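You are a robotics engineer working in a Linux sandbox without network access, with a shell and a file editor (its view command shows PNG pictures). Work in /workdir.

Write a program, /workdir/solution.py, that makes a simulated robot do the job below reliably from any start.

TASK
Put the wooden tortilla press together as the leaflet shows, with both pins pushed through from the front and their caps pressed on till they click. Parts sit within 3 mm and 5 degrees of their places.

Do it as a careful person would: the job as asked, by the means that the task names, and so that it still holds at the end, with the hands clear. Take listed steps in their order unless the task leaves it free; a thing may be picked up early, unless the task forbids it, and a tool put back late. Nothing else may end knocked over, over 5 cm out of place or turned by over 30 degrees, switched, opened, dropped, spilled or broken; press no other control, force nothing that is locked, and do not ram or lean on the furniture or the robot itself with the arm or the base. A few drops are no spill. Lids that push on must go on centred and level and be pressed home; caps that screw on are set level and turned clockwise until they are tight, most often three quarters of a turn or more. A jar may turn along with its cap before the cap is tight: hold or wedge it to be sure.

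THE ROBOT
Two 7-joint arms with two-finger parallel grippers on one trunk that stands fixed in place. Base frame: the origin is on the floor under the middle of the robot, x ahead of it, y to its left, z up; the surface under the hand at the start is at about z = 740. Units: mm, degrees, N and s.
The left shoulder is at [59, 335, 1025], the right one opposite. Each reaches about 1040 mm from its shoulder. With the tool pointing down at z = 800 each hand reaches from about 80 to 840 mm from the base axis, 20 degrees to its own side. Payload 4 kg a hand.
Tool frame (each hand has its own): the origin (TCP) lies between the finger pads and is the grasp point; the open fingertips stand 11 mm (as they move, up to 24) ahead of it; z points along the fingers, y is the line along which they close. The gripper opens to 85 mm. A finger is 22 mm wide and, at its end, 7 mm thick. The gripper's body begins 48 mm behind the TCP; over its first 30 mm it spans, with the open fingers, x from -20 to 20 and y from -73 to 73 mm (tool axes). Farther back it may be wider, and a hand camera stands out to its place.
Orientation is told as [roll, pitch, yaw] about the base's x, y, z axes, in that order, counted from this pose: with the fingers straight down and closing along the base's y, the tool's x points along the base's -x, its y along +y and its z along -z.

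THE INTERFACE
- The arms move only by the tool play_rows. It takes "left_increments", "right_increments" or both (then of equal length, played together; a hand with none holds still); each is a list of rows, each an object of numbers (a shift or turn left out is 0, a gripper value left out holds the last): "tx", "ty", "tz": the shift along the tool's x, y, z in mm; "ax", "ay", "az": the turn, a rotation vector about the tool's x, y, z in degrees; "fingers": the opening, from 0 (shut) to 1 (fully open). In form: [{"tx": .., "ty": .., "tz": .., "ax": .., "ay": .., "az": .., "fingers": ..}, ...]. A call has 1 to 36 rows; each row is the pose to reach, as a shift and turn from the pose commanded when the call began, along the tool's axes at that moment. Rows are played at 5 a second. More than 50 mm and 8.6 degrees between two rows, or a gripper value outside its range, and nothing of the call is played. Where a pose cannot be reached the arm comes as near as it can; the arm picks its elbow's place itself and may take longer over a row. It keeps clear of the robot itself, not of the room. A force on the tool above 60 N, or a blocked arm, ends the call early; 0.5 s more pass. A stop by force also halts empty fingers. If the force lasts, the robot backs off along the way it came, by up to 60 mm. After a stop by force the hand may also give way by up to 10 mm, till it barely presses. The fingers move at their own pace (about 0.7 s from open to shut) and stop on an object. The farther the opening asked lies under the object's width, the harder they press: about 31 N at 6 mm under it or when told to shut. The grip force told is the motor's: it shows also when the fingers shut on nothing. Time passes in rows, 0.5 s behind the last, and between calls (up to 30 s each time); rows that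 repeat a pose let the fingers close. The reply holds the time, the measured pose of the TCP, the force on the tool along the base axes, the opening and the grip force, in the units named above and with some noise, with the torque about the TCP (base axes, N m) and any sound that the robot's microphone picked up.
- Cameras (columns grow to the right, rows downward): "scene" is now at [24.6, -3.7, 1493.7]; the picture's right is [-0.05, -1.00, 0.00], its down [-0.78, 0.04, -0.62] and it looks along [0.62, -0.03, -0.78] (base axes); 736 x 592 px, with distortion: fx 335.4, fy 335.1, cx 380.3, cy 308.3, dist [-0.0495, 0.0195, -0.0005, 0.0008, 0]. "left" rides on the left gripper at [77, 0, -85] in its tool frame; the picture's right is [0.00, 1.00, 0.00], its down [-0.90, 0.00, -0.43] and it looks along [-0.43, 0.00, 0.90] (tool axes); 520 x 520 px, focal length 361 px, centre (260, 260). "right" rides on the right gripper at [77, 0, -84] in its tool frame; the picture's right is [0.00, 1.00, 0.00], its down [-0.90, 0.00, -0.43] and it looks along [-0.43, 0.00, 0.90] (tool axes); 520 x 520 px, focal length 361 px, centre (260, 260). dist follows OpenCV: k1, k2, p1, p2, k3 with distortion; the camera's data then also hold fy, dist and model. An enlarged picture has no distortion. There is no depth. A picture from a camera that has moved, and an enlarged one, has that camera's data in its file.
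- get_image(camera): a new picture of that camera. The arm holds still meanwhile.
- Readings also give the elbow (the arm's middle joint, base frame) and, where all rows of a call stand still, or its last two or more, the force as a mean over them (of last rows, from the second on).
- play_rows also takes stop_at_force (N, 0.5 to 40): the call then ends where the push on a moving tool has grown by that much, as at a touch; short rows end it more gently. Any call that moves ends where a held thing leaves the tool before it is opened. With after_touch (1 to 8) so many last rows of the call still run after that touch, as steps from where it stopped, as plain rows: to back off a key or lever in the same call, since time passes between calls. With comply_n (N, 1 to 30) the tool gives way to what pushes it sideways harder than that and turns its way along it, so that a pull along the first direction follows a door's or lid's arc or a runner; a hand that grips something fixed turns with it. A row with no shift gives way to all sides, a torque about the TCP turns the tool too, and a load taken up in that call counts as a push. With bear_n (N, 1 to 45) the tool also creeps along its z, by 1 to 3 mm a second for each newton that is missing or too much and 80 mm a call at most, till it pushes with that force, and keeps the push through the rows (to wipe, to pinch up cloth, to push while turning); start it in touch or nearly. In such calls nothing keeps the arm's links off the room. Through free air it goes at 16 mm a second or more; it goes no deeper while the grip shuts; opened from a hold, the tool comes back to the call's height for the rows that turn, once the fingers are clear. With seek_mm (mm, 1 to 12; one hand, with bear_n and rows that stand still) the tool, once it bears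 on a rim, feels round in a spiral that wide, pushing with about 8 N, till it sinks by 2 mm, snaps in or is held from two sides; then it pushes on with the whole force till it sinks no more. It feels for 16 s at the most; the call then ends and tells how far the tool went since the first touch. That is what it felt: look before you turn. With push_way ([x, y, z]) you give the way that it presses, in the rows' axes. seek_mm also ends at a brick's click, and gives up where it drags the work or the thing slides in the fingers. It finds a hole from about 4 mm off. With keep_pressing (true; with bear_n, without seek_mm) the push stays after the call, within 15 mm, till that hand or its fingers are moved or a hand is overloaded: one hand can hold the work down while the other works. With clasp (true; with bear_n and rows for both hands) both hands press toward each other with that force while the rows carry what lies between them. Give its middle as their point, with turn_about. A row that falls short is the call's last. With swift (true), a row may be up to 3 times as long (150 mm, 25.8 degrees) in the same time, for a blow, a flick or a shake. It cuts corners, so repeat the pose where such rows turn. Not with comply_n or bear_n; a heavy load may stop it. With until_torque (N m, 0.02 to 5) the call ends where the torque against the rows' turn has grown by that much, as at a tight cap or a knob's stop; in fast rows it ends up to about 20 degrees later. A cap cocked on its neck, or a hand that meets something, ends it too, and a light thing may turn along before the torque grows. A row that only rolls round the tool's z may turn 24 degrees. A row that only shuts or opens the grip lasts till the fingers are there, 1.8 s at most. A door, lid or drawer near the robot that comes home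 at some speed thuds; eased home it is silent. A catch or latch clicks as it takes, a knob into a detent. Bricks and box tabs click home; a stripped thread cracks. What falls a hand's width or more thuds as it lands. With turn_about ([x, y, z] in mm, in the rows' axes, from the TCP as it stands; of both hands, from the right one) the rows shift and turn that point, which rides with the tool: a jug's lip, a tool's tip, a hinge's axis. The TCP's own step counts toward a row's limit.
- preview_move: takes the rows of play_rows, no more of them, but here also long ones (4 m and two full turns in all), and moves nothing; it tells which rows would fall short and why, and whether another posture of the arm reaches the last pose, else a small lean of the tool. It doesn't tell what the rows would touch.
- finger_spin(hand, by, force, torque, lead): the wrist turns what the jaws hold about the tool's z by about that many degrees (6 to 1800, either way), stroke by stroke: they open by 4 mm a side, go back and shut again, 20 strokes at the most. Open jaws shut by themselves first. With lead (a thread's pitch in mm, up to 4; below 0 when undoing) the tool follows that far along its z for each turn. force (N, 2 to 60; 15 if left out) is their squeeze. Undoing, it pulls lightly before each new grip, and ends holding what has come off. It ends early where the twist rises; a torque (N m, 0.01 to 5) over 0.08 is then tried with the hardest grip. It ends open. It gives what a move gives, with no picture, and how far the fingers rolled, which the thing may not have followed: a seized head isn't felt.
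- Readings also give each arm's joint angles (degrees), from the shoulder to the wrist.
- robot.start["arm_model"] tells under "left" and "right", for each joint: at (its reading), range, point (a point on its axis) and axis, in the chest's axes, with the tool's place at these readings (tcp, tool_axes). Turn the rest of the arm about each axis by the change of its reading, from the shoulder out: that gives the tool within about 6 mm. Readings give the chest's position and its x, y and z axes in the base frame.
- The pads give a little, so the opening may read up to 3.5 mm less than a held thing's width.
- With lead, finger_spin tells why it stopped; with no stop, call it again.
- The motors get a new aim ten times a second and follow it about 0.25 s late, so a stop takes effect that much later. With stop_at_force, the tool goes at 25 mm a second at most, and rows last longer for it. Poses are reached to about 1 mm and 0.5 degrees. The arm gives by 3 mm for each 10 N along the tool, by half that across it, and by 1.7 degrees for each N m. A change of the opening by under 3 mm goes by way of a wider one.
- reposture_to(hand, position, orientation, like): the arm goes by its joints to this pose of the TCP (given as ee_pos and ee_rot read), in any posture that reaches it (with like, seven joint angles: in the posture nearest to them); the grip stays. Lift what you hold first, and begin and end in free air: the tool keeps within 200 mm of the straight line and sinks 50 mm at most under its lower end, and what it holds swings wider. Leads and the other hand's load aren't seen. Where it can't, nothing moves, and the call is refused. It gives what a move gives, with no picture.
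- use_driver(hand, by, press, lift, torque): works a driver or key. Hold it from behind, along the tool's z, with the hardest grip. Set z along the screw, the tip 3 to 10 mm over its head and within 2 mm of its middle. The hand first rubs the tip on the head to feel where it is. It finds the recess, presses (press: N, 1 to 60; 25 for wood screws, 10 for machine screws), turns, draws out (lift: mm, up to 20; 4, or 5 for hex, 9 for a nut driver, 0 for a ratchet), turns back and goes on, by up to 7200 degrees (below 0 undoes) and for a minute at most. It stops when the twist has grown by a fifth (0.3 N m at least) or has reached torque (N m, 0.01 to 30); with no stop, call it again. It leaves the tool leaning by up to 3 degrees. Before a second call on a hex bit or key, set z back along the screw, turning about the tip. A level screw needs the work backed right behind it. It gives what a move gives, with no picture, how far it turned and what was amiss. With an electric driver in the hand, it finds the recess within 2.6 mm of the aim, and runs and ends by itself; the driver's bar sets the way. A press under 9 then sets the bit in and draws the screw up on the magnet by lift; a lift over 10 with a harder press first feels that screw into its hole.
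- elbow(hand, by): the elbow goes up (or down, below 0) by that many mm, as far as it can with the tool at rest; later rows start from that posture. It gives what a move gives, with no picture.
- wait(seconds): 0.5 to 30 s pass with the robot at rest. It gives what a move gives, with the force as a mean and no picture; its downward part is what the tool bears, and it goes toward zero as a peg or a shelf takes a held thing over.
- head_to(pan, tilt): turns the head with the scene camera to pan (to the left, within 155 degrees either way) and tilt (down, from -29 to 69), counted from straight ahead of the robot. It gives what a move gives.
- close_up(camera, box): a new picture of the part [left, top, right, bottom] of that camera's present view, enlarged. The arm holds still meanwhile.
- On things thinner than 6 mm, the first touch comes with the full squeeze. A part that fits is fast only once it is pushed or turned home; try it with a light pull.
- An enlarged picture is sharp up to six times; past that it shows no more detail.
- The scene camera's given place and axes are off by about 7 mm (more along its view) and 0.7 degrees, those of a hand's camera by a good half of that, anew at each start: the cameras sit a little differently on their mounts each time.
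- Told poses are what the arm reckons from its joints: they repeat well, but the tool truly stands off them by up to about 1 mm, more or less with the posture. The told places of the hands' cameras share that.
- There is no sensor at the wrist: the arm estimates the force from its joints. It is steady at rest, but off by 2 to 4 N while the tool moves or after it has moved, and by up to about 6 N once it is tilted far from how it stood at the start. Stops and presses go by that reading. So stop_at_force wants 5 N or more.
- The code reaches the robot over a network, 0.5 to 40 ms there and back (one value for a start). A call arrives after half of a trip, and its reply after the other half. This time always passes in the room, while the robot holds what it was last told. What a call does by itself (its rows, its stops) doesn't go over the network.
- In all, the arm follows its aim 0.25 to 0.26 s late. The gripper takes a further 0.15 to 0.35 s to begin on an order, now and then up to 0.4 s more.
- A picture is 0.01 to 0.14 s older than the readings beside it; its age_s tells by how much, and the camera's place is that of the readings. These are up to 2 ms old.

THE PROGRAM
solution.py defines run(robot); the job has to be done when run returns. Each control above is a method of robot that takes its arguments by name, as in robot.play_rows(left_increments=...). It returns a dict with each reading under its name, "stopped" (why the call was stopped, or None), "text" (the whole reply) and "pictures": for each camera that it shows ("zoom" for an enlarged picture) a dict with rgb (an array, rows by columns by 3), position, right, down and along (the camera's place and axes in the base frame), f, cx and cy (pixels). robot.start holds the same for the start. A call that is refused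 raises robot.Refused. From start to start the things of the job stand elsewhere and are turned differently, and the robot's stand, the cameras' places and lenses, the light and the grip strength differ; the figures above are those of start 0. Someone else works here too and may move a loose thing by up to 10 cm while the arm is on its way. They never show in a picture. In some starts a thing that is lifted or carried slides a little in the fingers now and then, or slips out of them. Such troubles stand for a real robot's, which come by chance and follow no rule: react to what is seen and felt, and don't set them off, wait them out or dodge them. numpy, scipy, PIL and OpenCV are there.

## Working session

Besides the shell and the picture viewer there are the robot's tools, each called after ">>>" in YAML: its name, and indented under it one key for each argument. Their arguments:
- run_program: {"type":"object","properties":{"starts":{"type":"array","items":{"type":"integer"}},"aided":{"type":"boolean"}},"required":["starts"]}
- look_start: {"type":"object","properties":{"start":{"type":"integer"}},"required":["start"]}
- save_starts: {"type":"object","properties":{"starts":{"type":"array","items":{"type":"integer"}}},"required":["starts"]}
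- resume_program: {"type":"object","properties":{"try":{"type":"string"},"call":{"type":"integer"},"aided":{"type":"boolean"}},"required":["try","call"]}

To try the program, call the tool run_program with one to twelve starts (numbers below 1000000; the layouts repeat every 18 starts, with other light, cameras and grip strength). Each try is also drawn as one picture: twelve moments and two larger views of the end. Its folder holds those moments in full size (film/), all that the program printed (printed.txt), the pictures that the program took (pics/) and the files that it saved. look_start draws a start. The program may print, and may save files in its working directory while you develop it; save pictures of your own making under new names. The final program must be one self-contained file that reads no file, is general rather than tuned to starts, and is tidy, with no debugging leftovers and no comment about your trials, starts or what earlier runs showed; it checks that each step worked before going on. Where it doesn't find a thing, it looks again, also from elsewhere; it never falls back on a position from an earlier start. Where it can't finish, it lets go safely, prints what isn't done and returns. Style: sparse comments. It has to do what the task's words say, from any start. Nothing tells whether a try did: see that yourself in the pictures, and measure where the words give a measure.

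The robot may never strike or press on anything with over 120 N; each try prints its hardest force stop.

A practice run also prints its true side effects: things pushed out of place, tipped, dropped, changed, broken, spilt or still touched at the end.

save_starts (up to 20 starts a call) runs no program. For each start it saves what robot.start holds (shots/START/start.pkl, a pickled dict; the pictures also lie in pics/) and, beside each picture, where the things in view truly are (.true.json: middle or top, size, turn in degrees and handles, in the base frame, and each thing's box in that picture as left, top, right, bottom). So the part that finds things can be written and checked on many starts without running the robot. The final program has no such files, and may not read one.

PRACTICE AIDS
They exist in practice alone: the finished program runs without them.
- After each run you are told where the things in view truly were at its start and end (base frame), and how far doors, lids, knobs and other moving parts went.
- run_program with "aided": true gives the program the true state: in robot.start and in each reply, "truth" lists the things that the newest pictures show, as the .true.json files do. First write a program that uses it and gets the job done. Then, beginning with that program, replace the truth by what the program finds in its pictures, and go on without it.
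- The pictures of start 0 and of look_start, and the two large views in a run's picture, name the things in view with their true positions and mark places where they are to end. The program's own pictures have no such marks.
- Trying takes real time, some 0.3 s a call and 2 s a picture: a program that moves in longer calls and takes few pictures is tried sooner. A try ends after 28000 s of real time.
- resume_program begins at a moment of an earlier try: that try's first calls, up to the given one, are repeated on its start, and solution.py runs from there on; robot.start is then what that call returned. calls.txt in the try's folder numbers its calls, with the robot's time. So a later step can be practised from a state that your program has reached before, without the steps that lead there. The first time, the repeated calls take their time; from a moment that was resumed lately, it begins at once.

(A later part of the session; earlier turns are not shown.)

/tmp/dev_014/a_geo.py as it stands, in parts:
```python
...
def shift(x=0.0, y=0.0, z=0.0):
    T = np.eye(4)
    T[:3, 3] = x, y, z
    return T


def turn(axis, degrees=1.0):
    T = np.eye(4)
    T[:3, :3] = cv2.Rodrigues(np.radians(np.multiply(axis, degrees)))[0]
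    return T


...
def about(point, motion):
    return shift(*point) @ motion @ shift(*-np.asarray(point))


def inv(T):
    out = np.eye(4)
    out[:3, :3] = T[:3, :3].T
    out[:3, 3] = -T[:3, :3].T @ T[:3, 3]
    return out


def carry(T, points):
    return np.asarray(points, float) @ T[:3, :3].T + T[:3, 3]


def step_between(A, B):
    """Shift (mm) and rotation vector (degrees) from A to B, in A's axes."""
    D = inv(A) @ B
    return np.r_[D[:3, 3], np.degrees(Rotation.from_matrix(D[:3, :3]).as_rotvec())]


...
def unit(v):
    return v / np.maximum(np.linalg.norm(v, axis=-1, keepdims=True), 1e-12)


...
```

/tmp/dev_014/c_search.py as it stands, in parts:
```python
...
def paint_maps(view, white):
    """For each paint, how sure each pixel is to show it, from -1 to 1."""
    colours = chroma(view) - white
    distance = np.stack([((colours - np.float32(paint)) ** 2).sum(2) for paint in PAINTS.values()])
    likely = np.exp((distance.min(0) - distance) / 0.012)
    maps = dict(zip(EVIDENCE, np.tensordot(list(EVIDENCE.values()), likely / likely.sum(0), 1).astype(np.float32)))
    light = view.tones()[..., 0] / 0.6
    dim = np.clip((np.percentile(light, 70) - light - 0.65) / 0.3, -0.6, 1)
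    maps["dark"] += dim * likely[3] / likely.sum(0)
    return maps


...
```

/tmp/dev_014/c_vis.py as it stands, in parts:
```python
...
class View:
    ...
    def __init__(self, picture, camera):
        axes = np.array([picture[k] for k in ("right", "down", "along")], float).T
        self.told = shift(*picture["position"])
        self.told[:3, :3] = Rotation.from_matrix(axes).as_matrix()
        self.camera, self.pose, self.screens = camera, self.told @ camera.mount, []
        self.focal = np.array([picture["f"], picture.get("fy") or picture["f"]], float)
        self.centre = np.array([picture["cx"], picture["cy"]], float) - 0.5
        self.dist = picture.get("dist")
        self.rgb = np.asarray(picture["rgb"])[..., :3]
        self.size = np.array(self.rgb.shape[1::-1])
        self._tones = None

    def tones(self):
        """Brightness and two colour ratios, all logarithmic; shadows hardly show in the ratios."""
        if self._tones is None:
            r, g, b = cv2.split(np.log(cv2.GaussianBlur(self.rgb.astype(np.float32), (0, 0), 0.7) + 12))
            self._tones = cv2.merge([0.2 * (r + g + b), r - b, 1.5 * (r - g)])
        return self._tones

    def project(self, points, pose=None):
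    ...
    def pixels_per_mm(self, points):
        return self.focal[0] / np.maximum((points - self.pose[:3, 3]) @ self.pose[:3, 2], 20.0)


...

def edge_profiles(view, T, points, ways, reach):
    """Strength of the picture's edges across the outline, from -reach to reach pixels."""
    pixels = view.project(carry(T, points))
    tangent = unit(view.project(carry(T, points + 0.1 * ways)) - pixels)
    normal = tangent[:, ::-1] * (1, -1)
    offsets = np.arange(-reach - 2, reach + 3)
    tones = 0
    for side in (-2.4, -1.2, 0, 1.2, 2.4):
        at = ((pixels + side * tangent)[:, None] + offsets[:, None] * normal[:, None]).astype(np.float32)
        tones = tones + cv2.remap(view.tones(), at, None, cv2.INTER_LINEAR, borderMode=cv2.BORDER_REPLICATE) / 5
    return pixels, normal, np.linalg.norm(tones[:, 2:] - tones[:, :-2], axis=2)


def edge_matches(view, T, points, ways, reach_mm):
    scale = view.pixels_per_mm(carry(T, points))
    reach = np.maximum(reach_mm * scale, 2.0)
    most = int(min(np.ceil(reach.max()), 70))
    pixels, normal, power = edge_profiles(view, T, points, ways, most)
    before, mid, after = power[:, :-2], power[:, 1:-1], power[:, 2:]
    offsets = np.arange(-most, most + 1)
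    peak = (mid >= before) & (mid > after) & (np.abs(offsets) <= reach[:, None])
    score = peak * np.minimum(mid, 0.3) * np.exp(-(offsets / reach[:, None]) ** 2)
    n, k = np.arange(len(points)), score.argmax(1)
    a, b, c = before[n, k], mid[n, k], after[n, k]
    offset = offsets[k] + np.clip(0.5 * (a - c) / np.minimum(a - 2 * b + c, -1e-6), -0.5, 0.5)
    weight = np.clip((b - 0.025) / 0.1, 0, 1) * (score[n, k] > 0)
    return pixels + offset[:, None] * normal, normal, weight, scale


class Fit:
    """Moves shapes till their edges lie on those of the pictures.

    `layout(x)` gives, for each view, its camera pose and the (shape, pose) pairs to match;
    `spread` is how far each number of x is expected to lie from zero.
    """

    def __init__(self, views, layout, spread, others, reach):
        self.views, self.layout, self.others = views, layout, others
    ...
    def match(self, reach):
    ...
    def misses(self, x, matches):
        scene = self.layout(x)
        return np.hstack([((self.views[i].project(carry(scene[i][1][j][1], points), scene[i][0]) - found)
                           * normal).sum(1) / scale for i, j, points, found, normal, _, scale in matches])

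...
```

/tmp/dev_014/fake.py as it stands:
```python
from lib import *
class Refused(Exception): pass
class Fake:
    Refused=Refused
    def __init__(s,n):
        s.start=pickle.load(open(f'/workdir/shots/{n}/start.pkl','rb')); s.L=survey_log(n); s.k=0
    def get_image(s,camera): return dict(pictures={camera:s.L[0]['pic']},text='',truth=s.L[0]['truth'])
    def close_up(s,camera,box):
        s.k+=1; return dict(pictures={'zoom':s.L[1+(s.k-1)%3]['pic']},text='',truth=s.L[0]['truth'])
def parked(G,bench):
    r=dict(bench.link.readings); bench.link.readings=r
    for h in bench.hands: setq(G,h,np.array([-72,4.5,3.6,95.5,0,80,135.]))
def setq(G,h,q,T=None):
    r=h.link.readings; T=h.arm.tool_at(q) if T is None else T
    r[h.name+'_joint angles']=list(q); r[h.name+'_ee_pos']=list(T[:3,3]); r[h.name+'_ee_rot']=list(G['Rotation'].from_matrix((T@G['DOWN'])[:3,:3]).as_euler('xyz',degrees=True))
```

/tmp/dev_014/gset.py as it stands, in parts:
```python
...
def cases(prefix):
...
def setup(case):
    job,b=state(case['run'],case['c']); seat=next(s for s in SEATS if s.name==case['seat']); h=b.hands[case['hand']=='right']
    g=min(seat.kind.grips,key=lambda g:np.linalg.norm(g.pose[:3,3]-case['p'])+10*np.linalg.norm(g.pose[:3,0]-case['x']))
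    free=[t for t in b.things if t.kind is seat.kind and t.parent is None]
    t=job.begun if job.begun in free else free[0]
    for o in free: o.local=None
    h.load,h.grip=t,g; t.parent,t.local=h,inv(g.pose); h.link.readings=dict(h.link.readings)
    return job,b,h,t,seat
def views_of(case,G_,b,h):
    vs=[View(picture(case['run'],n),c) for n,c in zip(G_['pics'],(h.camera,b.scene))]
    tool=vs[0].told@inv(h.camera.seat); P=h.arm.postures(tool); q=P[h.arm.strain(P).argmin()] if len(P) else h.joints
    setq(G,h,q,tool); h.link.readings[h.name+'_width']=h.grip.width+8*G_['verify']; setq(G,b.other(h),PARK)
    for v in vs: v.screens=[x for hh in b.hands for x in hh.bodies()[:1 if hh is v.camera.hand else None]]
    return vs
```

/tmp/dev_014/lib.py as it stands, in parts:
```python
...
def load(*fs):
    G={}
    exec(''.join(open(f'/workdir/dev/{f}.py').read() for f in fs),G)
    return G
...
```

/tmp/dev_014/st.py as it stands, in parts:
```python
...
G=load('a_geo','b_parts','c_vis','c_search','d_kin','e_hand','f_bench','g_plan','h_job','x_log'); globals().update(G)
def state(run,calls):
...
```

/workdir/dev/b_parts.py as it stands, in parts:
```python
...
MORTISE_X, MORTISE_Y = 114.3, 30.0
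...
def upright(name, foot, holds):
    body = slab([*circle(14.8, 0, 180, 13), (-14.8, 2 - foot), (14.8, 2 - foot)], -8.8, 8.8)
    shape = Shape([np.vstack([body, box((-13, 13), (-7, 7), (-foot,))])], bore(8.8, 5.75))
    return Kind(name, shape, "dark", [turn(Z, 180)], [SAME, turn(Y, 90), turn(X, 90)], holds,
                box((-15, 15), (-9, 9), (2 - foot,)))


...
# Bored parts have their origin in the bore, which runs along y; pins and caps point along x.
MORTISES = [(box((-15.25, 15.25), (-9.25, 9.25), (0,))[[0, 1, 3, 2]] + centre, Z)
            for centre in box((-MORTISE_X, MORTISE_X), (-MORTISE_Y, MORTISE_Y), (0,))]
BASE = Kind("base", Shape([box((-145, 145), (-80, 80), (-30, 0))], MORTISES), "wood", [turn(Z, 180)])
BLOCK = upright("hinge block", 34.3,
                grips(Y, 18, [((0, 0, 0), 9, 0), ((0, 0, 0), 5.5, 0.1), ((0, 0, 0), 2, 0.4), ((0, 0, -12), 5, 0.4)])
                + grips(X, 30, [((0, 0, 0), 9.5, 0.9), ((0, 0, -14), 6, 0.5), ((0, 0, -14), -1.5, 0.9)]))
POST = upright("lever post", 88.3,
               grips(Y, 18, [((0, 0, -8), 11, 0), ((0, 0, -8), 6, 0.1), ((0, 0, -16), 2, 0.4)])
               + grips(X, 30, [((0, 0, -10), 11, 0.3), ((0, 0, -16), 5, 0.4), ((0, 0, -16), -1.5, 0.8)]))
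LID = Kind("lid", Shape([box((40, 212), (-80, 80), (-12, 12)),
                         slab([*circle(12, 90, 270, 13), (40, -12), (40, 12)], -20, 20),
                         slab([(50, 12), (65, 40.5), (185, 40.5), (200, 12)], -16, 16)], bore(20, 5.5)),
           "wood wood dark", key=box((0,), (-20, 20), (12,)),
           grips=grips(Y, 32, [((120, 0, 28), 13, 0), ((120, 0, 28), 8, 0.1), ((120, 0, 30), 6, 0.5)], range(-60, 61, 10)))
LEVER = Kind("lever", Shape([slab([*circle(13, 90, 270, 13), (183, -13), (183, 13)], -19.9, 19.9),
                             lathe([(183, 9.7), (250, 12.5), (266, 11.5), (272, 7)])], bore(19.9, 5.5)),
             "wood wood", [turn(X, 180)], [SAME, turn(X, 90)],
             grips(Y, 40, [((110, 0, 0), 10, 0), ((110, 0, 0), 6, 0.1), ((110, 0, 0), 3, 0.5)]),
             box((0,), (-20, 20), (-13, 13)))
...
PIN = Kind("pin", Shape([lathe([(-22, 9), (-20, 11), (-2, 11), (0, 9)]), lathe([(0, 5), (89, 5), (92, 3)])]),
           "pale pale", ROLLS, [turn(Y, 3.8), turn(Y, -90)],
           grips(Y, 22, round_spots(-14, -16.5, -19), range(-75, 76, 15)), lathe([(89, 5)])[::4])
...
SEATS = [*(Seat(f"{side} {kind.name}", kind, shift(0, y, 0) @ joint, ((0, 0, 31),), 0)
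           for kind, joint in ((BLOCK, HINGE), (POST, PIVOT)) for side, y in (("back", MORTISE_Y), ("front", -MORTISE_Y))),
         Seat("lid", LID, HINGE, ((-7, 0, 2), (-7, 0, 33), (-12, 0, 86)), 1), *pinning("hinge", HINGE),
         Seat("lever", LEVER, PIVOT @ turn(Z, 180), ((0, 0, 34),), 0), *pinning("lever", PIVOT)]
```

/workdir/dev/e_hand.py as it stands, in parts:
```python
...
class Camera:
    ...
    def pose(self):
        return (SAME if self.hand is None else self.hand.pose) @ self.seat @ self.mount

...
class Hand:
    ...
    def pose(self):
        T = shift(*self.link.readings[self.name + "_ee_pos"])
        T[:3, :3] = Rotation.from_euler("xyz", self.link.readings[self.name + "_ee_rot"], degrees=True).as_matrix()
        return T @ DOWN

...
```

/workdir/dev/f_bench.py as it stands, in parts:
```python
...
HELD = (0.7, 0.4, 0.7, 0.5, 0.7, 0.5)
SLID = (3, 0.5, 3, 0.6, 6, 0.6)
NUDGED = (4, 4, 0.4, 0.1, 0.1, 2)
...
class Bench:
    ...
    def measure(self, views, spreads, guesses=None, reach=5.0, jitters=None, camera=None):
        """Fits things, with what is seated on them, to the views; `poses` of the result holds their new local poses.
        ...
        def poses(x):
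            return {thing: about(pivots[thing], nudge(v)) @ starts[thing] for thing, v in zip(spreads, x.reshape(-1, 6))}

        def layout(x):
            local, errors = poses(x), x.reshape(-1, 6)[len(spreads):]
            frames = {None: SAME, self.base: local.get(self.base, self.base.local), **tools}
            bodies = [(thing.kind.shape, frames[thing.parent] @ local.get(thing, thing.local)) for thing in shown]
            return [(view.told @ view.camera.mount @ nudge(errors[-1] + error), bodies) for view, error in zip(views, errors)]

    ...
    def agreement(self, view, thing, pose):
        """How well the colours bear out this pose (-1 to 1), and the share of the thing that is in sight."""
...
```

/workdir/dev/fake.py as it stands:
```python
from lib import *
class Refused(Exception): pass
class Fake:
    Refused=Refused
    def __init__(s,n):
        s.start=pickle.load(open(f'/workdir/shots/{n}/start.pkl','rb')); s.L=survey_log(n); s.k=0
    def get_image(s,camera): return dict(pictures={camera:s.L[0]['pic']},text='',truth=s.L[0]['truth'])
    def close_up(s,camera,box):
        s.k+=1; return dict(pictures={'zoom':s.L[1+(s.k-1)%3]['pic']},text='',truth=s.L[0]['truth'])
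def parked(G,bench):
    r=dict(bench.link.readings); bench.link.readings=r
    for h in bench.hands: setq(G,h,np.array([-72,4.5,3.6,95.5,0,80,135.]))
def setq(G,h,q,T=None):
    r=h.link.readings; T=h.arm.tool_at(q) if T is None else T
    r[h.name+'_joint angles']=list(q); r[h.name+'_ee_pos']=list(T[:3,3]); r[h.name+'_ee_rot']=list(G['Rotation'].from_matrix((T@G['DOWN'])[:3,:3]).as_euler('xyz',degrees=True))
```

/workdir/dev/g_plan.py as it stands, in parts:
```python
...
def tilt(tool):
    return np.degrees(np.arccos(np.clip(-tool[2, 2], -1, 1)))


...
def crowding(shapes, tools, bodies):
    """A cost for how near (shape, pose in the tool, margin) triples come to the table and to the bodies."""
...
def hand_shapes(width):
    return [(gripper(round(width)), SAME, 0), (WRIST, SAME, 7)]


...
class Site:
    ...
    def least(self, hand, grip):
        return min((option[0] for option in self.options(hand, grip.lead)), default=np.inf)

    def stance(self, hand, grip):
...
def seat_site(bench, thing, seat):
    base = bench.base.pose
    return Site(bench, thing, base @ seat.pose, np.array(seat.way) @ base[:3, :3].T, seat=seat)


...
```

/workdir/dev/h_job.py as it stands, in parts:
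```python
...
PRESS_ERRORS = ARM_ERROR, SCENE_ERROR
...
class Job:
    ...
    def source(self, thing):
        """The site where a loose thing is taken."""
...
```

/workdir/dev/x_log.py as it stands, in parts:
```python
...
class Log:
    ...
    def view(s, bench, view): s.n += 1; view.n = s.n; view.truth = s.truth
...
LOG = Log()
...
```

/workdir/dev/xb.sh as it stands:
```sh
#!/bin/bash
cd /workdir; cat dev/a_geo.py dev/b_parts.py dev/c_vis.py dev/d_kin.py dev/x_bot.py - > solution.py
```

```bash
cd /workdir/dev; export PYTHONPATH=$PYTHONPATH:.; cp -r /workdir/dev /tmp/dev_015; python3 - <<'E'
s=open('c_vis.py').read()
s=s.replace('''        self._tones = None

    def tones(self):
        """Brightness and two colour ratios, all logarithmic; shadows hardly show in the ratios."""
        if self._tones is None:
            r, g, b = cv2.split(np.log(cv2.GaussianBlur(self.rgb.astype(np.float32), (0, 0), 0.7) + 12))
            self._tones = cv2.merge([0.2 * (r + g + b), r - b, 1.5 * (r - g)])
        return self._tones
''','''        self.smooth = cv2.GaussianBlur(self.rgb.astype(np.float32), (0, 0), 0.7)
''')
s=s.replace('''def edge_profiles(view, T, points, ways, reach):
    """Strength of the picture's edges across the outline, from -reach to reach pixels."""
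''','''def tones(colours):
    """Brightness and two colour ratios, all logarithmic; shadows hardly show in the ratios."""
    return np.log(colours + 12) @ np.float32([[0.2, 1, 1.5], [0.2, 0, -1.5], [0.2, -1, 0]])


def profiles(view, T, points, ways, reach):
    """The picture's colours across the outline, from -reach to reach pixels."""
''')
s=s.replace('''    offsets = np.arange(-reach - 2, reach + 3)
    tones = 0
''','''    offsets = np.arange(-reach, reach + 1)
    colours = 0
''')
s=s.replace('''        tones = tones + cv2.remap(view.tones(), at, None, cv2.INTER_LINEAR, borderMode=cv2.BORDER_REPLICATE) / 5
    return pixels, normal, np.linalg.norm(tones[:, 2:] - tones[:, :-2], axis=2)
''','''        colours = colours + cv2.remap(view.smooth, at, None, cv2.INTER_LINEAR, borderMode=cv2.BORDER_REPLICATE) / 5
    return pixels, normal, colours
''')
a=s.index('def edge_matches'); b=s.index('class Fit')
s=s[:a]+'''LINEAR = True  #DEV
def edge_matches(view, T, points, ways, reach_mm):
    """The picture's edge nearest to each outline point: chosen by its contrast in tone, placed at its steepest."""
    scale = view.pixels_per_mm(carry(T, points))
    reach = np.maximum(reach_mm * scale, 2.0)
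    most = int(min(np.ceil(reach.max()), 70))
    pixels, normal, colours = profiles(view, T, points, ways, most + 3)
    power, steep = (np.linalg.norm(p[:, 2:] - p[:, :-2], axis=2) for p in (tones(colours), colours))
    offsets, mid = np.arange(-most, most + 1), power[:, 2:-2]
    peak = (mid >= power[:, 1:-3]) & (mid > power[:, 3:-1]) & (np.abs(offsets) <= reach[:, None])
    score = peak * np.minimum(mid, 0.3) * np.exp(-(offsets / reach[:, None]) ** 2)
    n, k = np.arange(len(points)), score.argmax(1)
    weight = np.clip((mid[n, k] - 0.025) / 0.1, 0, 1) * (score[n, k] > 0)
    if not LINEAR: steep = power  #DEV
    k += 1 + np.argmax([steep[n, k + i] for i in (1, 2, 3)], 0)
    a, b, c = steep[n, k - 1], steep[n, k], steep[n, k + 1]
    offset = k - 2 - most + np.clip(0.5 * (a - c) / np.minimum(a - 2 * b + c, -1e-6), -0.5, 0.5)
    return pixels + offset[:, None] * normal, normal, weight, scale


'''+s[b:]
open('c_vis.py','w').write(s)
s=open('c_search.py').read()
s=s.replace("light = view.tones()[..., 0] / 0.6","light = tones(view.smooth)[..., 0] / 0.6")
open('c_search.py','w').write(s)
E
grep -n "tones\|edge_profiles" *.py | grep -v "^c_vis"; cat > t_edge.py <<'E'
from gset import *
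C=pickle.load(open('/tmp/w/cases.pkl','rb')); LOG.pics=False; LOG.note=lambda *a:None
from collections import defaultdict
R=defaultdict(list)
for c in C[int(sys.argv[1])::int(sys.argv[2])]:
    job,b,h,t,seat=setup(c); h.hold=t.local
    for g in [g for g in c['g'] if not g['verify']][:2]:
        t.local=h.hold; vs=views_of(c,g,b,h)
        if np.linalg.norm(t.middle-g['true'])>3: continue
        for lin in (False,True):
            G['LINEAR']=lin
            f=b.measure(vs,{b.base:NUDGED,t:HELD},None,5,PRESS_ERRORS)
            err=carry(h.pose@f.poses[t],t.kind.shape.middle)-g['true']
            R['share',t.kind.name,lin].append([*(f.hits[:,1]/np.maximum(f.count[:,1],1)),*(f.hits[:,0]/np.maximum(f.count[:,0],1)),np.linalg.norm(err)])
            for m in f.match(1.2):
                if m[1]>1: continue
                sh,T=f.layout(f.x)[m[0]][1][m[1]]; v=vs[m[0]]; P=m[2]; miss=f.misses(f.x,[m])
                # sensitivity of the miss to growing the shape along each own axis
                mid=sh.middle*(1,1,1); A=[]
                if m[1]==0: mort=(np.abs(P[:,1])<50)&(np.abs(P[:,0])<135); cen=np.where(mort[:,None],np.sign(P)*(MORTISE_X,MORTISE_Y,0),mid)
                else: mort=np.zeros(len(P),bool); cen=mid
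                for ax in range(3):
                    d=np.zeros_like(P); d[:,ax]=np.sign((P-cen)[:,ax])*0.1
                    A.append(((v.project(carry(T,P+d))-v.project(carry(T,P)))*m[4]).sum(1)/m[6]*10)
                A=np.array(A).T
                for name,sel in (((t.kind.name if m[1] else 'base'),~mort),('mortise',mort)):
                    for ax in range(3):
                        ok=sel&(np.abs(A[:,ax])>0.7)&(m[5]>0.8)&(np.abs(miss)<1.1)&(np.abs(A).sum(1)-np.abs(A[:,ax])<0.8)
                        R['grow',name,'xyz'[ax],'hs'[m[0]],lin]+=list(-miss[ok]/A[ok,ax])
pickle.dump(dict(R),open(f'/tmp/w/edge{sys.argv[1]}.pkl','wb'))
E
(timeout 570 python3 t_edge.py 0 2 &  timeout 570 python3 t_edge.py 1 2; wait); cat > /tmp/r.py <<'E'
import pickle,numpy as np
from collections import defaultdict
np.set_printoptions(precision=2,suppress=True)
R=defaultdict(list)
for i in (0,1):
    for k,v in pickle.load(open(f'/tmp/w/edge{i}.pkl','rb')).items(): R[k]+=v
for k in sorted(R):
    if k[-1]: continue
    a,b=np.array(R[k]),np.array(R[k[:-1]+(True,)])
    if k[0]=='share': print(k[1],len(a),a.mean(0),b.mean(0),'p10',np.percentile(a[:,0],10).round(2),np.percentile(b[:,0],10).round(2))
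    elif len(a)>150: print(k[1:-1],len(a),'log %.2f+-%.2f  lin %.2f+-%.2f'%(np.median(a),a.std(),np.median(b),b.std()))
E
python3 /tmp/r.py
```

```text
c_search.py:50:    light = tones(view.smooth)[..., 0] / 0.6
('base', 'x', 'h') 7828 log 0.02+-0.34  lin -0.03+-0.28
('base', 'x', 's') 24143 log -0.04+-0.34  lin -0.06+-0.29
('base', 'y', 'h') 15767 log -0.01+-0.38  lin -0.10+-0.35
('base', 'y', 's') 38989 log -0.03+-0.39  lin -0.10+-0.35
('base', 'z', 'h') 1693 log -0.09+-0.60  lin -0.10+-0.61
('base', 'z', 's') 3587 log 0.02+-0.26  lin -0.02+-0.34
('cap', 'x', 'h') 414 log 0.11+-0.57  lin 0.10+-0.54
('cap', 'x', 's') 654 log -0.01+-0.52  lin 0.03+-0.49
('cap', 'y', 's') 279 log -0.10+-0.63  lin -0.03+-0.59
('hinge block', 'x', 'h') 945 log 0.01+-0.53  lin 0.06+-0.49
('hinge block', 'x', 's') 842 log 0.02+-0.51  lin 0.12+-0.45
('hinge block', 'y', 'h') 2136 log -0.02+-0.36  lin 0.06+-0.32
('hinge block', 'y', 's') 708 log 0.08+-0.49  lin 0.14+-0.44
('hinge block', 'z', 'h') 301 log 0.01+-0.64  lin 0.06+-0.64
('lever', 'x', 'h') 291 log -0.01+-0.35  lin -0.02+-0.36
('lever', 'x', 's') 524 log 0.17+-0.57  lin 0.25+-0.61
('lever', 'y', 'h') 3161 log -0.16+-0.39  lin -0.16+-0.38
('lever', 'y', 's') 1946 log -0.07+-0.55  lin -0.10+-0.55
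('lever', 'z', 'h') 223 log 0.02+-0.24  lin 0.02+-0.37
('lever', 'z', 's') 826 log -0.50+-0.58  lin -0.39+-0.61
('lever post', 'x', 'h') 1086 log -0.07+-0.42  lin -0.02+-0.34
('lever post', 'x', 's') 1600 log -0.03+-0.38  lin 0.02+-0.34
('lever post', 'y', 'h') 2737 log -0.00+-0.38  lin 0.03+-0.38
('lever post', 'y', 's') 1455 log 0.01+-0.42  lin 0.04+-0.33
('lever post', 'z', 'h') 262 log -0.06+-0.36  lin -0.01+-0.33
('lid', 'x', 'h') 2043 log -0.03+-0.33  lin -0.02+-0.35
('lid', 'x', 's') 3159 log -0.09+-0.43  lin -0.09+-0.38
('lid', 'y', 'h') 4202 log -0.14+-0.28  lin -0.13+-0.28
('lid', 'y', 's') 3319 log -0.15+-0.45  lin -0.16+-0.39
('lid', 'z', 'h') 607 log -0.05+-0.30  lin -0.03+-0.24
('lid', 'z', 's') 1202 log -0.30+-0.61  lin -0.22+-0.51
('mortise', 'x', 'h') 2271 log 0.01+-0.39  lin 0.20+-0.39
('mortise', 'x', 's') 4889 log 0.14+-0.36  lin 0.46+-0.38
('mortise', 'y', 'h') 3456 log 0.02+-0.41  lin 0.19+-0.39
('mortise', 'y', 's') 7299 log 0.12+-0.35  lin 0.42+-0.38
('pin', 'x', 'h') 205 log -0.17+-0.47  lin -0.08+-0.39
('pin', 'x', 's') 369 log -0.03+-0.53  lin -0.09+-0.62
('pin', 'y', 'h') 4777 log 0.09+-0.28  lin 0.04+-0.19
('pin', 'y', 's') 1150 log 0.05+-0.39  lin 0.03+-0.33
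('pin', 'z', 'h') 299 log -0.04+-0.48  lin -0.08+-0.43Traceback (most recent call last):
  File "/tmp/r.py", line 9, in <module>
    a,b=np.array(R[k]),np.array(R[k[:-1]+(True,)])
        ~~~~~~~~^^^^^^
ValueError: setting an array element with a sequence. The requested array has an inhomogeneous shape after 1 dimensions. The detected shape was (63,) + inhomogeneous part.
```

```bash
cd /workdir/dev; sed -i 's/a,b=np.array(R\[k\]),np.array(R\[k\[:-1\]+(True,)\])/a,b=[np.array([x for x in R[kk] if np.size(x) in (1,5)]) for kk in (k,k[:-1]+(True,))]/' /tmp/r.py; python3 /tmp/r.py | grep -v "^("
```

```text
cap 52 [0.59 0.46 0.72 0.7  1.41] [0.62 0.47 0.73 0.69 1.4 ] p10 0.15 0.1
hinge block 70 [0.72 0.63 0.88 0.89 1.12] [0.76 0.66 0.83 0.92 1.12] p10 0.39 0.5
lever 22 [0.66 0.57 0.74 0.76 1.32] [0.65 0.56 0.69 0.74 1.35] p10 0.49 0.47
lever post 59 [0.76 0.79 0.9  0.86 1.03] [0.75 0.81 0.87 0.88 1.04] p10 0.47 0.43
lid 25 [0.8  0.74 0.56 0.82 1.07] [0.8  0.77 0.53 0.86 1.06] p10 0.68 0.69
pin 59 [0.78 0.46 0.72 0.8  1.15] [0.88 0.49 0.73 0.78 1.13] p10 0.54 0.76
```

```bash
cd /workdir/dev; export PYTHONPATH=$PYTHONPATH:.; sed -i '/LINEAR/d' c_vis.py; sed -i 's/box((-15.25, 15.25), (-9.25, 9.25), (0,))/box((-15.5, 15.5), (-9.5, 9.5), (0,))/; s/box((-145, 145), (-80, 80), (-30, 0))/box((-145, 145), (-79.9, 79.9), (-30, 0))/; s/box((40, 212), (-80, 80), (-12, 12))/box((40, 212), (-79.9, 79.9), (-12, 12))/; s/circle(14.8, 0, 180, 13), (-14.8, 2 - foot), (14.8, 2 - foot)\], -8.8, 8.8)/circle(14.9, 0, 180, 13), (-14.9, 1.5 - foot), (14.9, 1.5 - foot)], -8.9, 8.9)/; s/box((-13, 13), (-7, 7), (-foot,))\])\], bore(8.8, 5.75))/box((-13.5, 13.5), (-7.5, 7.5), (-foot,))])], bore(8.9, 5.75))/' b_parts.py; grep -n "14.9\|79.9\|15.5" b_parts.py | cut -c1-150
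cat > t_slide.py <<'E'
from gset import *
C=pickle.load(open('/tmp/w/cases.pkl','rb')); LOG.pics=False; LOG.note=lambda *a:None
rng=np.random.default_rng(int(sys.argv[1])); out=[]
def feats(b,h,t,f,vs,hold,true):
    L=f.poses[t]; F=dict(step=step_between(hold@inv(hold),L@inv(hold)),x=f.x[:6].copy())
    F['move']=np.linalg.norm(carry(L,t.kind.shape.corners)-carry(hold,t.kind.shape.corners),axis=1).max()
    F['err']=np.linalg.norm(carry(L,t.kind.key).mean(0)-carry(true,t.kind.key).mean(0))
    F['errc']=np.linalg.norm(carry(L,t.kind.shape.corners)-carry(true,t.kind.shape.corners),axis=1).max()
    pts=[np.zeros((0,5))]*2
    for m in f.match(1.2):
        miss=f.misses(f.x,[m]); S=[]
        for k,sc in ((0,1),(2,1),(4,57.3/t.kind.shape.radius)):
            e=np.zeros(len(f.x)); e[k]=0.01*sc; S.append((f.misses(f.x+e,[m])-miss)*100)
        pts[m[0]]=np.c_[miss,m[5],m[6],np.hypot(S[0],S[1]),np.abs(S[2])]
    F['pts']=pts; F['agree']=[b.agreement(v,t,h.pose@L) for v in vs]
    return F
for ci,c in list(enumerate(C))[int(sys.argv[1])::2]:
    job,b,h,t,seat=setup(c); nominal=t.local
    for gi,g in enumerate([g for g in c['g'] if not g['verify']][:2]):
        if len(g['pics'])!=2: continue
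        t.local=nominal; vs=views_of(c,g,b,h)
        b.base.local=b.measure(vs,{b.base:NUDGED},None,5,PRESS_ERRORS).poses[b.base]
        d=(g['true']-t.middle)@h.pose[:3,:3]; real=np.linalg.norm(d)>3
        true=shift(*d*real)@nominal
        down=unit(h.pose[2,:3]*(-1,0,-1))
        for scen in (0,1) if not real else (2,):
            s,w=0,0
            if scen==1:
                s=rng.uniform(2,20 if t.kind in (BLOCK,POST,LID) else 10); w=rng.normal(0,8 if t.kind in (PIN,LID,LEVER) else 3)
                if rng.random()<.3 and t.kind in (PIN,LID,LEVER): s*=.2
            hold=inv(shift(*(s*down))@about((0,0,12),turn(Y,w)))@nominal
            fs=[b.measure(vs,{t:HELD},{t:hold},5,PRESS_ERRORS)]
            swings=(0,7,-7,15,-15) 
            fs+=[b.measure(vs,{t:SLID},{t:shift(*(sl*down))@about((0,0,12),turn(Y,sw))@hold},5,PRESS_ERRORS) for sl in (0,5,10,15,20) for sw in swings]
            out.append(dict(ci=ci,gi=gi,run=c['run'],pics=g['pics'],kind=t.kind.name,scen=scen,s=s,w=w,d=d,F=[feats(b,h,t,f,vs,hold,true) for f in fs]))
    pickle.dump(out,open(f'/tmp/w/slide{sys.argv[1]}.pkl','wb'))
print('done')
E
(nohup python3 t_slide.py 0 > /tmp/s0.txt 2>&1 &); (nohup python3 t_slide.py 1 > /tmp/s1.txt 2>&1 &); sleep 90; cat /tmp/s0.txt; python3 -c "
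import pickle; print(len(pickle.load(open('/tmp/w/slide0.pkl','rb'))), len(pickle.load(open('/tmp/w/cases.pkl','rb'))))"; cat d_kin.py | head -104
```

```text
72:    body = slab([*circle(14.9, 0, 180, 13), (-14.9, 1.5 - foot), (14.9, 1.5 - foot)], -8.9, 8.9)
83:MORTISES = [(box((-15.5, 15.5), (-9.5, 9.5), (0,))[[0, 1, 3, 2]] + centre, Z)
85:BASE = Kind("base", Shape([box((-145, 145), (-79.9, 79.9), (-30, 0))], MORTISES), "wood", [turn(Z, 180)])
92:LID = Kind("lid", Shape([box((40, 212), (-79.9, 79.9), (-12, 12)),
Traceback (most recent call last):
  File "/workdir/dev/t_slide.py", line 22, in <module>
    b.base.local=b.measure(vs,{b.base:NUDGED},None,5,PRESS_ERRORS).poses[b.base]
                 ~~~~~~~~~^^^^^^^^^^^^^^^^^^^^^^^^^^^^^^^^^^^^^^^^
  File "<string>", line 1017, in measure
  File "<string>", line 442, in __init__
  File "<string>", line 461, in improve
  File "<string>", line 452, in match
  File "<string>", line 418, in edge_matches
  File "<string>", line 397, in tones
ValueError: matmul: Input operand 0 does not have enough dimensions (has 0, gufunc core with signature (n?,k),(k,m?)->(n?,m?) requires 1)

# ---------------------------------------------------------------- arm postures

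def spin(axes, angles):
    """Rotation matrices for arrays of unit axes and angles in radians."""
    return Rotation.from_rotvec(axes * angles[:, None]).as_matrix()


class Arm:
    """Kinematics of one arm: a shoulder, an elbow and a wrist of three joints."""

    def __init__(self, model, chest, side):
        self.side = side
        self.at = np.array(model["at"], float)
        self.range = np.array(model["range"], float)
        self.points = carry(chest, model["point"])
        self.axes = unit(np.array(model["axis"], float) @ chest[:3, :3].T)
        tool = shift(*model["tcp"])
        tool[:3, :3] = Rotation.from_matrix(np.array(model["tool_axes"], float).T).as_matrix()
        self.tool = chest @ tool
        (straight,), (points,), (axes,) = self.forward(np.zeros((1, 7)))
        self.signs = np.sign([axes[i, 1 if i % 2 else 2] for i in range(7)])
        self.straight = straight[:3, :3]
        self.shoulder = points[1]
        self.upper, self.fore = points[3, 2] - points[1, 2], points[5, 2] - points[3, 2]
        self.hand = straight[2, 3] - points[5, 2]

    def forward(self, q):
        """Tool poses, joint points and joint axes for rows of joint angles."""
        R, p = np.tile(np.eye(3), (len(q), 1, 1)), np.zeros((len(q), 3))
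        points, axes = np.zeros((2, len(q), 7, 3))
        for i in range(7):
            points[:, i], axes[:, i] = R @ self.points[i] + p, R @ self.axes[i]
            R = R @ spin(self.axes[i], np.radians(q[:, i] - self.at[i]))
            p = points[:, i] - R @ self.points[i]
        T = np.tile(np.eye(4), (len(q), 1, 1))
        T[:, :3, :3], T[:, :3, 3] = R @ self.tool[:3, :3], R @ self.tool[:3, 3] + p
        return T, points, axes

    def tool_at(self, q):
        return self.forward(q[None])[0][0]

    def settle(self, q, goal, rounds=3):
        """The nearest postures that reach the goal, and how far each misses it."""
        for left in range(rounds, -1, -1):
            T, points, axes = self.forward(q)
            twist = Rotation.from_matrix(goal[:3, :3] @ T[:, :3, :3].transpose(0, 2, 1)).as_rotvec()
            miss = np.c_[goal[:3, 3] - T[:, :3, 3], 300 * twist]
            if not left:
                return q, np.linalg.norm(miss, axis=1)
            J = np.concatenate([np.cross(axes, T[:, None, :3, 3] - points), 300 * axes], 2)
            gain = np.linalg.solve(J.transpose(0, 2, 1) @ J + 100 * np.eye(6), miss[..., None])
            q = q + np.degrees(J @ gain)[..., 0]

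    def follow(self, q, poses):
        """Postures along a chain of poses, or None where a joint comes to its end."""
        chain = []
        for T in poses:
            (q,), (miss,) = self.settle(q[None], T, 2)
            if miss > 4 or self.room(q).min() < 2:
                return None
            chain.append(q)
        return np.array(chain)

    def room(self, q):
        return np.minimum(q - self.range[:, 0], self.range[:, 1] - q)

    def postures(self, goal):
        """Postures that about reach the goal, with the elbow at various places."""
        wrist = goal[:3, 3] - self.hand * goal[:3, 2]
        span = np.linalg.norm(wrist - self.shoulder)
        if not abs(self.upper - self.fore) + 20 < span < self.upper + self.fore - 2:
            return np.zeros((0, 7))
        way = (wrist - self.shoulder) / span
        out = (span ** 2 + self.upper ** 2 - self.fore ** 2) / (2 * span)
        up = unit(Z - way * way[2])
        swing = np.radians(np.arange(-96, 97, 12.0))[:, None]
        elbow = out * way + np.sqrt(self.upper ** 2 - out ** 2) * (np.cos(swing) * up + np.sin(swing) * np.cross(way, up))
        a, R = np.zeros((len(swing), 7)), np.eye(3)[None]
        for i, link in ((0, elbow), (2, span * way - elbow), (4, goal[None, :3, 2])):
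            v = (R.transpose(0, 2, 1) @ unit(link)[..., None])[..., 0]
            a[:, i], a[:, i + 1] = np.arctan2(v[:, 1], v[:, 0]), np.arccos(np.clip(v[:, 2], -1, 1))
            R = R @ spin(Z, a[:, i]) @ spin(Y, a[:, i + 1])
        rest = R.transpose(0, 2, 1) @ goal[:3, :3] @ self.straight.T
        a[:, 6] = np.arctan2(rest[:, 1, 0], rest[:, 0, 0])
        for i in (0, 2, 4):
            flipped = a.copy()
            flipped[:, [i, i + 2]] += np.pi
            flipped[:, i + 1] *= -1
            a = np.vstack([a, flipped])
        q = (np.degrees(a) * self.signs + 180) % 360 - 180
        return q[(self.room(q).min(1) > 3) & (q[:, 5] > 8)]

    def strain(self, q):
        """How awkward postures are: joints near their ends, singular, or an elbow low or inward."""
        elbow = self.forward(q)[1][:, 3]
        cost = (np.clip(1 - self.room(q) / (30, 25, 30, 14, 30, 16, 30), 0, 1) ** 2).sum(1) * 3
        cost += 2 * np.clip(1 - np.abs(q[:, 5]) / 30, 0, 1) ** 2 + 2 * np.clip(1 - q[:, 3] / 30, 0, 1) ** 2
        cost += (np.maximum(0, 1330 - elbow[:, 2]) / 250) ** 2
        cost += (np.maximum(0, 300 - self.side * elbow[:, 1]) / 150) ** 2
        cost += (np.maximum(0, self.side * elbow[:, 1] - 560) / 200) ** 2
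        return cost + 0.6 * (q[:, 1] < 0) + 0.3 * (np.abs(q[:, [2, 4]]) / 120).sum(1)
Traceback (most recent call last):
  File "<string>", line 2, in <module>
    import pickle; print(len(pickle.load(open('/tmp/w/slide0.pkl','rb'))), len(pickle.load(open('/tmp/w/cases.pkl','rb'))))
                                         ~~~~^^^^^^^^^^^^^^^^^^^^^^^^^^
FileNotFoundError: [Errno 2] No such file or directory: '/tmp/w/slide0.pkl'
```

```bash
cd /workdir/dev; export PYTHONPATH=$PYTHONPATH:.; python3 - <<'E'
s=open('c_vis.py').read()
s=s.replace('''.astype(np.float32)
    return pixels, normal, colours''','''.astype(np.float32)
        colours = colours + cv2.remap(view.smooth, at, None, cv2.INTER_LINEAR, borderMode=cv2.BORDER_REPLICATE) / 5
    return pixels, normal, colours''')
open('c_vis.py','w').write(s)
E
grep -n -A12 "^def profiles" c_vis.py; (nohup python3 t_slide.py 0 > /tmp/s0.txt 2>&1 &); (nohup python3 t_slide.py 1 > /tmp/s1.txt 2>&1 &); sleep 60; cat /tmp/s0.txt; python3 -c "
import pickle; print(len(pickle.load(open('/tmp/w/slide0.pkl','rb'))), len(pickle.load(open('/tmp/w/cases.pkl','rb'))))"
```

```text
83:def profiles(view, T, points, ways, reach):
84-    """The picture's colours across the outline, from -reach to reach pixels."""
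85-    pixels = view.project(carry(T, points))
86-    tangent = unit(view.project(carry(T, points + 0.1 * ways)) - pixels)
87-    normal = tangent[:, ::-1] * (1, -1)
88-    offsets = np.arange(-reach, reach + 1)
89-    colours = 0
90-    for side in (-2.4, -1.2, 0, 1.2, 2.4):
91-        at = ((pixels + side * tangent)[:, None] + offsets[:, None] * normal[:, None]).astype(np.float32)
92-        colours = colours + cv2.remap(view.smooth, at, None, cv2.INTER_LINEAR, borderMode=cv2.BORDER_REPLICATE) / 5
93-    return pixels, normal, colours
94-
95-
12 201
```

```bash
cd /workdir/dev; export PYTHONPATH=$PYTHONPATH:.; cat > /tmp/t3.py <<'E'
from st import *
job,b=state('015_start3',74)
t=[t for t in b.things if t.kind is BLOCK and t.parent is None][0]
print(t.pose.round(2)); src=job.source(t); seat=SEATS[1]; tgt=seat_site(b,t,seat)
for h in b.hands:
  for g in BLOCK.grips:
    tool=t.pose@g.pose
    if tilt(tool)<70 and g.width==30:
        l=src.least(h,g); s=l<np.inf and src.stance(h,g)
        if l<np.inf and h.name=='left': print(h.name,g.pose[:3,3].round(1),'tilt',round(tilt(tool)),'stand',round(tilt(g.pose)),'least',round(l,1),'cost',s and round(s.cost,1),'crowd',round(crowding(hand_shapes(30),[tool],src.bodies),1),round(crowding(hand_shapes(46),[tool],src.bodies),1),'tgt',round(tgt.least(h,g),1), (x:=tgt.stance(h,g)) and round(x.cost,1))
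E
python3 /tmp/t3.py
```

```text
[[  0.35   0.     0.94 679.56]
 [  0.94  -0.    -0.35 357.04]
 [  0.     1.    -0.   748.95]
 [  0.     0.     0.     1.  ]]
left [ -0.    6.8 -11.8] tilt 60 stand 150 least 1.4 cost None crowd inf inf tgt inf None
left [ -0.    8.6 -28.9] tilt 60 stand 150 least 1.4 cost None crowd inf inf tgt inf None
left [ -0.   12.3 -35.4] tilt 60 stand 150 least 1.4 cost None crowd inf inf tgt inf None
left [ -0.    6.8 -11.8] tilt 60 stand 150 least 1.9 cost None crowd inf inf tgt inf None
left [ -0.    8.6 -28.9] tilt 60 stand 150 least 1.9 cost None crowd inf inf tgt inf None
left [ -0.   12.3 -35.4] tilt 60 stand 150 least 1.9 cost None crowd inf inf tgt inf None
left [-0.   9.7 -9.7] tilt 45 stand 135 least 0.9 cost None crowd inf inf tgt inf None
left [ -0.   12.1 -26.1] tilt 45 stand 135 least 0.9 cost None crowd inf inf tgt inf None
left [ -0.   17.4 -31.4] tilt 45 stand 135 least 0.9 cost 1.3 crowd 0.3 0.3 tgt inf None
left [-0.   9.7 -9.7] tilt 45 stand 135 least 1.0 cost None crowd inf inf tgt inf None
left [ -0.   12.1 -26.1] tilt 45 stand 135 least 1.0 cost None crowd inf inf tgt inf None
left [ -0.   17.4 -31.4] tilt 45 stand 135 least 1.0 cost 1.3 crowd 0.3 0.3 tgt inf None
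left [-0.  11.8 -6.8] tilt 30 stand 120 least 0.5 cost None crowd inf inf tgt inf None
left [ -0.   14.9 -22.6] tilt 30 stand 120 least 0.5 cost None crowd inf inf tgt inf None
left [ -0.   21.4 -26.3] tilt 30 stand 120 least 0.5 cost 0.7 crowd 0.2 0.1 tgt inf None
left [-0.  11.8 -6.8] tilt 30 stand 120 least 0.5 cost None crowd inf inf tgt inf None
left [ -0.   14.9 -22.6] tilt 30 stand 120 least 0.5 cost None crowd inf inf tgt inf None
left [ -0.   21.4 -26.3] tilt 30 stand 120 least 0.5 cost 0.7 crowd 0.2 0.1 tgt inf None
left [-0.  13.2 -3.5] tilt 15 stand 105 least 0.1 cost None crowd inf inf tgt inf None
left [ -0.   16.6 -18.4] tilt 15 stand 105 least 0.1 cost None crowd inf 0.4 tgt inf None
left [ -0.   23.8 -20.4] tilt 15 stand 105 least 0.1 cost 0.2 crowd 0.1 0.0 tgt inf None
left [-0.  13.2 -3.5] tilt 15 stand 105 least 0.1 cost None crowd inf inf tgt inf None
left [ -0.   16.6 -18.4] tilt 15 stand 105 least 0.1 cost None crowd inf 0.4 tgt inf None
left [ -0.   23.8 -20.4] tilt 15 stand 105 least 0.1 cost 0.2 crowd 0.1 0.0 tgt inf None
left [-0.  13.7 -0. ] tilt 0 stand 90 least 0.2 cost None crowd inf inf tgt inf None
left [ -0.   17.2 -14. ] tilt 0 stand 90 least 0.2 cost 0.5 crowd 0.3 0.2 tgt inf None
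left [ -0.   24.7 -14. ] tilt 0 stand 90 least 0.2 cost 0.2 crowd 0.0 0.0 tgt inf None
left [-0.  13.7 -0. ] tilt 0 stand 90 least 0.1 cost None crowd inf inf tgt inf None
left [ -0.   17.2 -14. ] tilt 0 stand 90 least 0.1 cost 0.4 crowd 0.3 0.2 tgt inf None
left [ -0.   24.7 -14. ] tilt 0 stand 90 least 0.1 cost 0.1 crowd 0.0 0.0 tgt inf None
left [-0.  13.2  3.5] tilt 15 stand 75 least 0.9 cost None crowd inf inf tgt 7.2 None
left [-0.  16.6 -9.6] tilt 15 stand 75 least 0.9 cost None crowd inf 0.4 tgt 7.2 None
left [-0.  23.8 -7.6] tilt 15 stand 75 least 0.9 cost 0.8 crowd 0.1 0.0 tgt 7.2 None
left [-0.  13.2  3.5] tilt 15 stand 75 least 0.5 cost None crowd inf inf tgt 8.3 None
left [-0.  16.6 -9.6] tilt 15 stand 75 least 0.5 cost None crowd inf 0.4 tgt 8.3 None
left [-0.  23.8 -7.6] tilt 15 stand 75 least 0.5 cost 0.5 crowd 0.1 0.0 tgt 8.3 None
```

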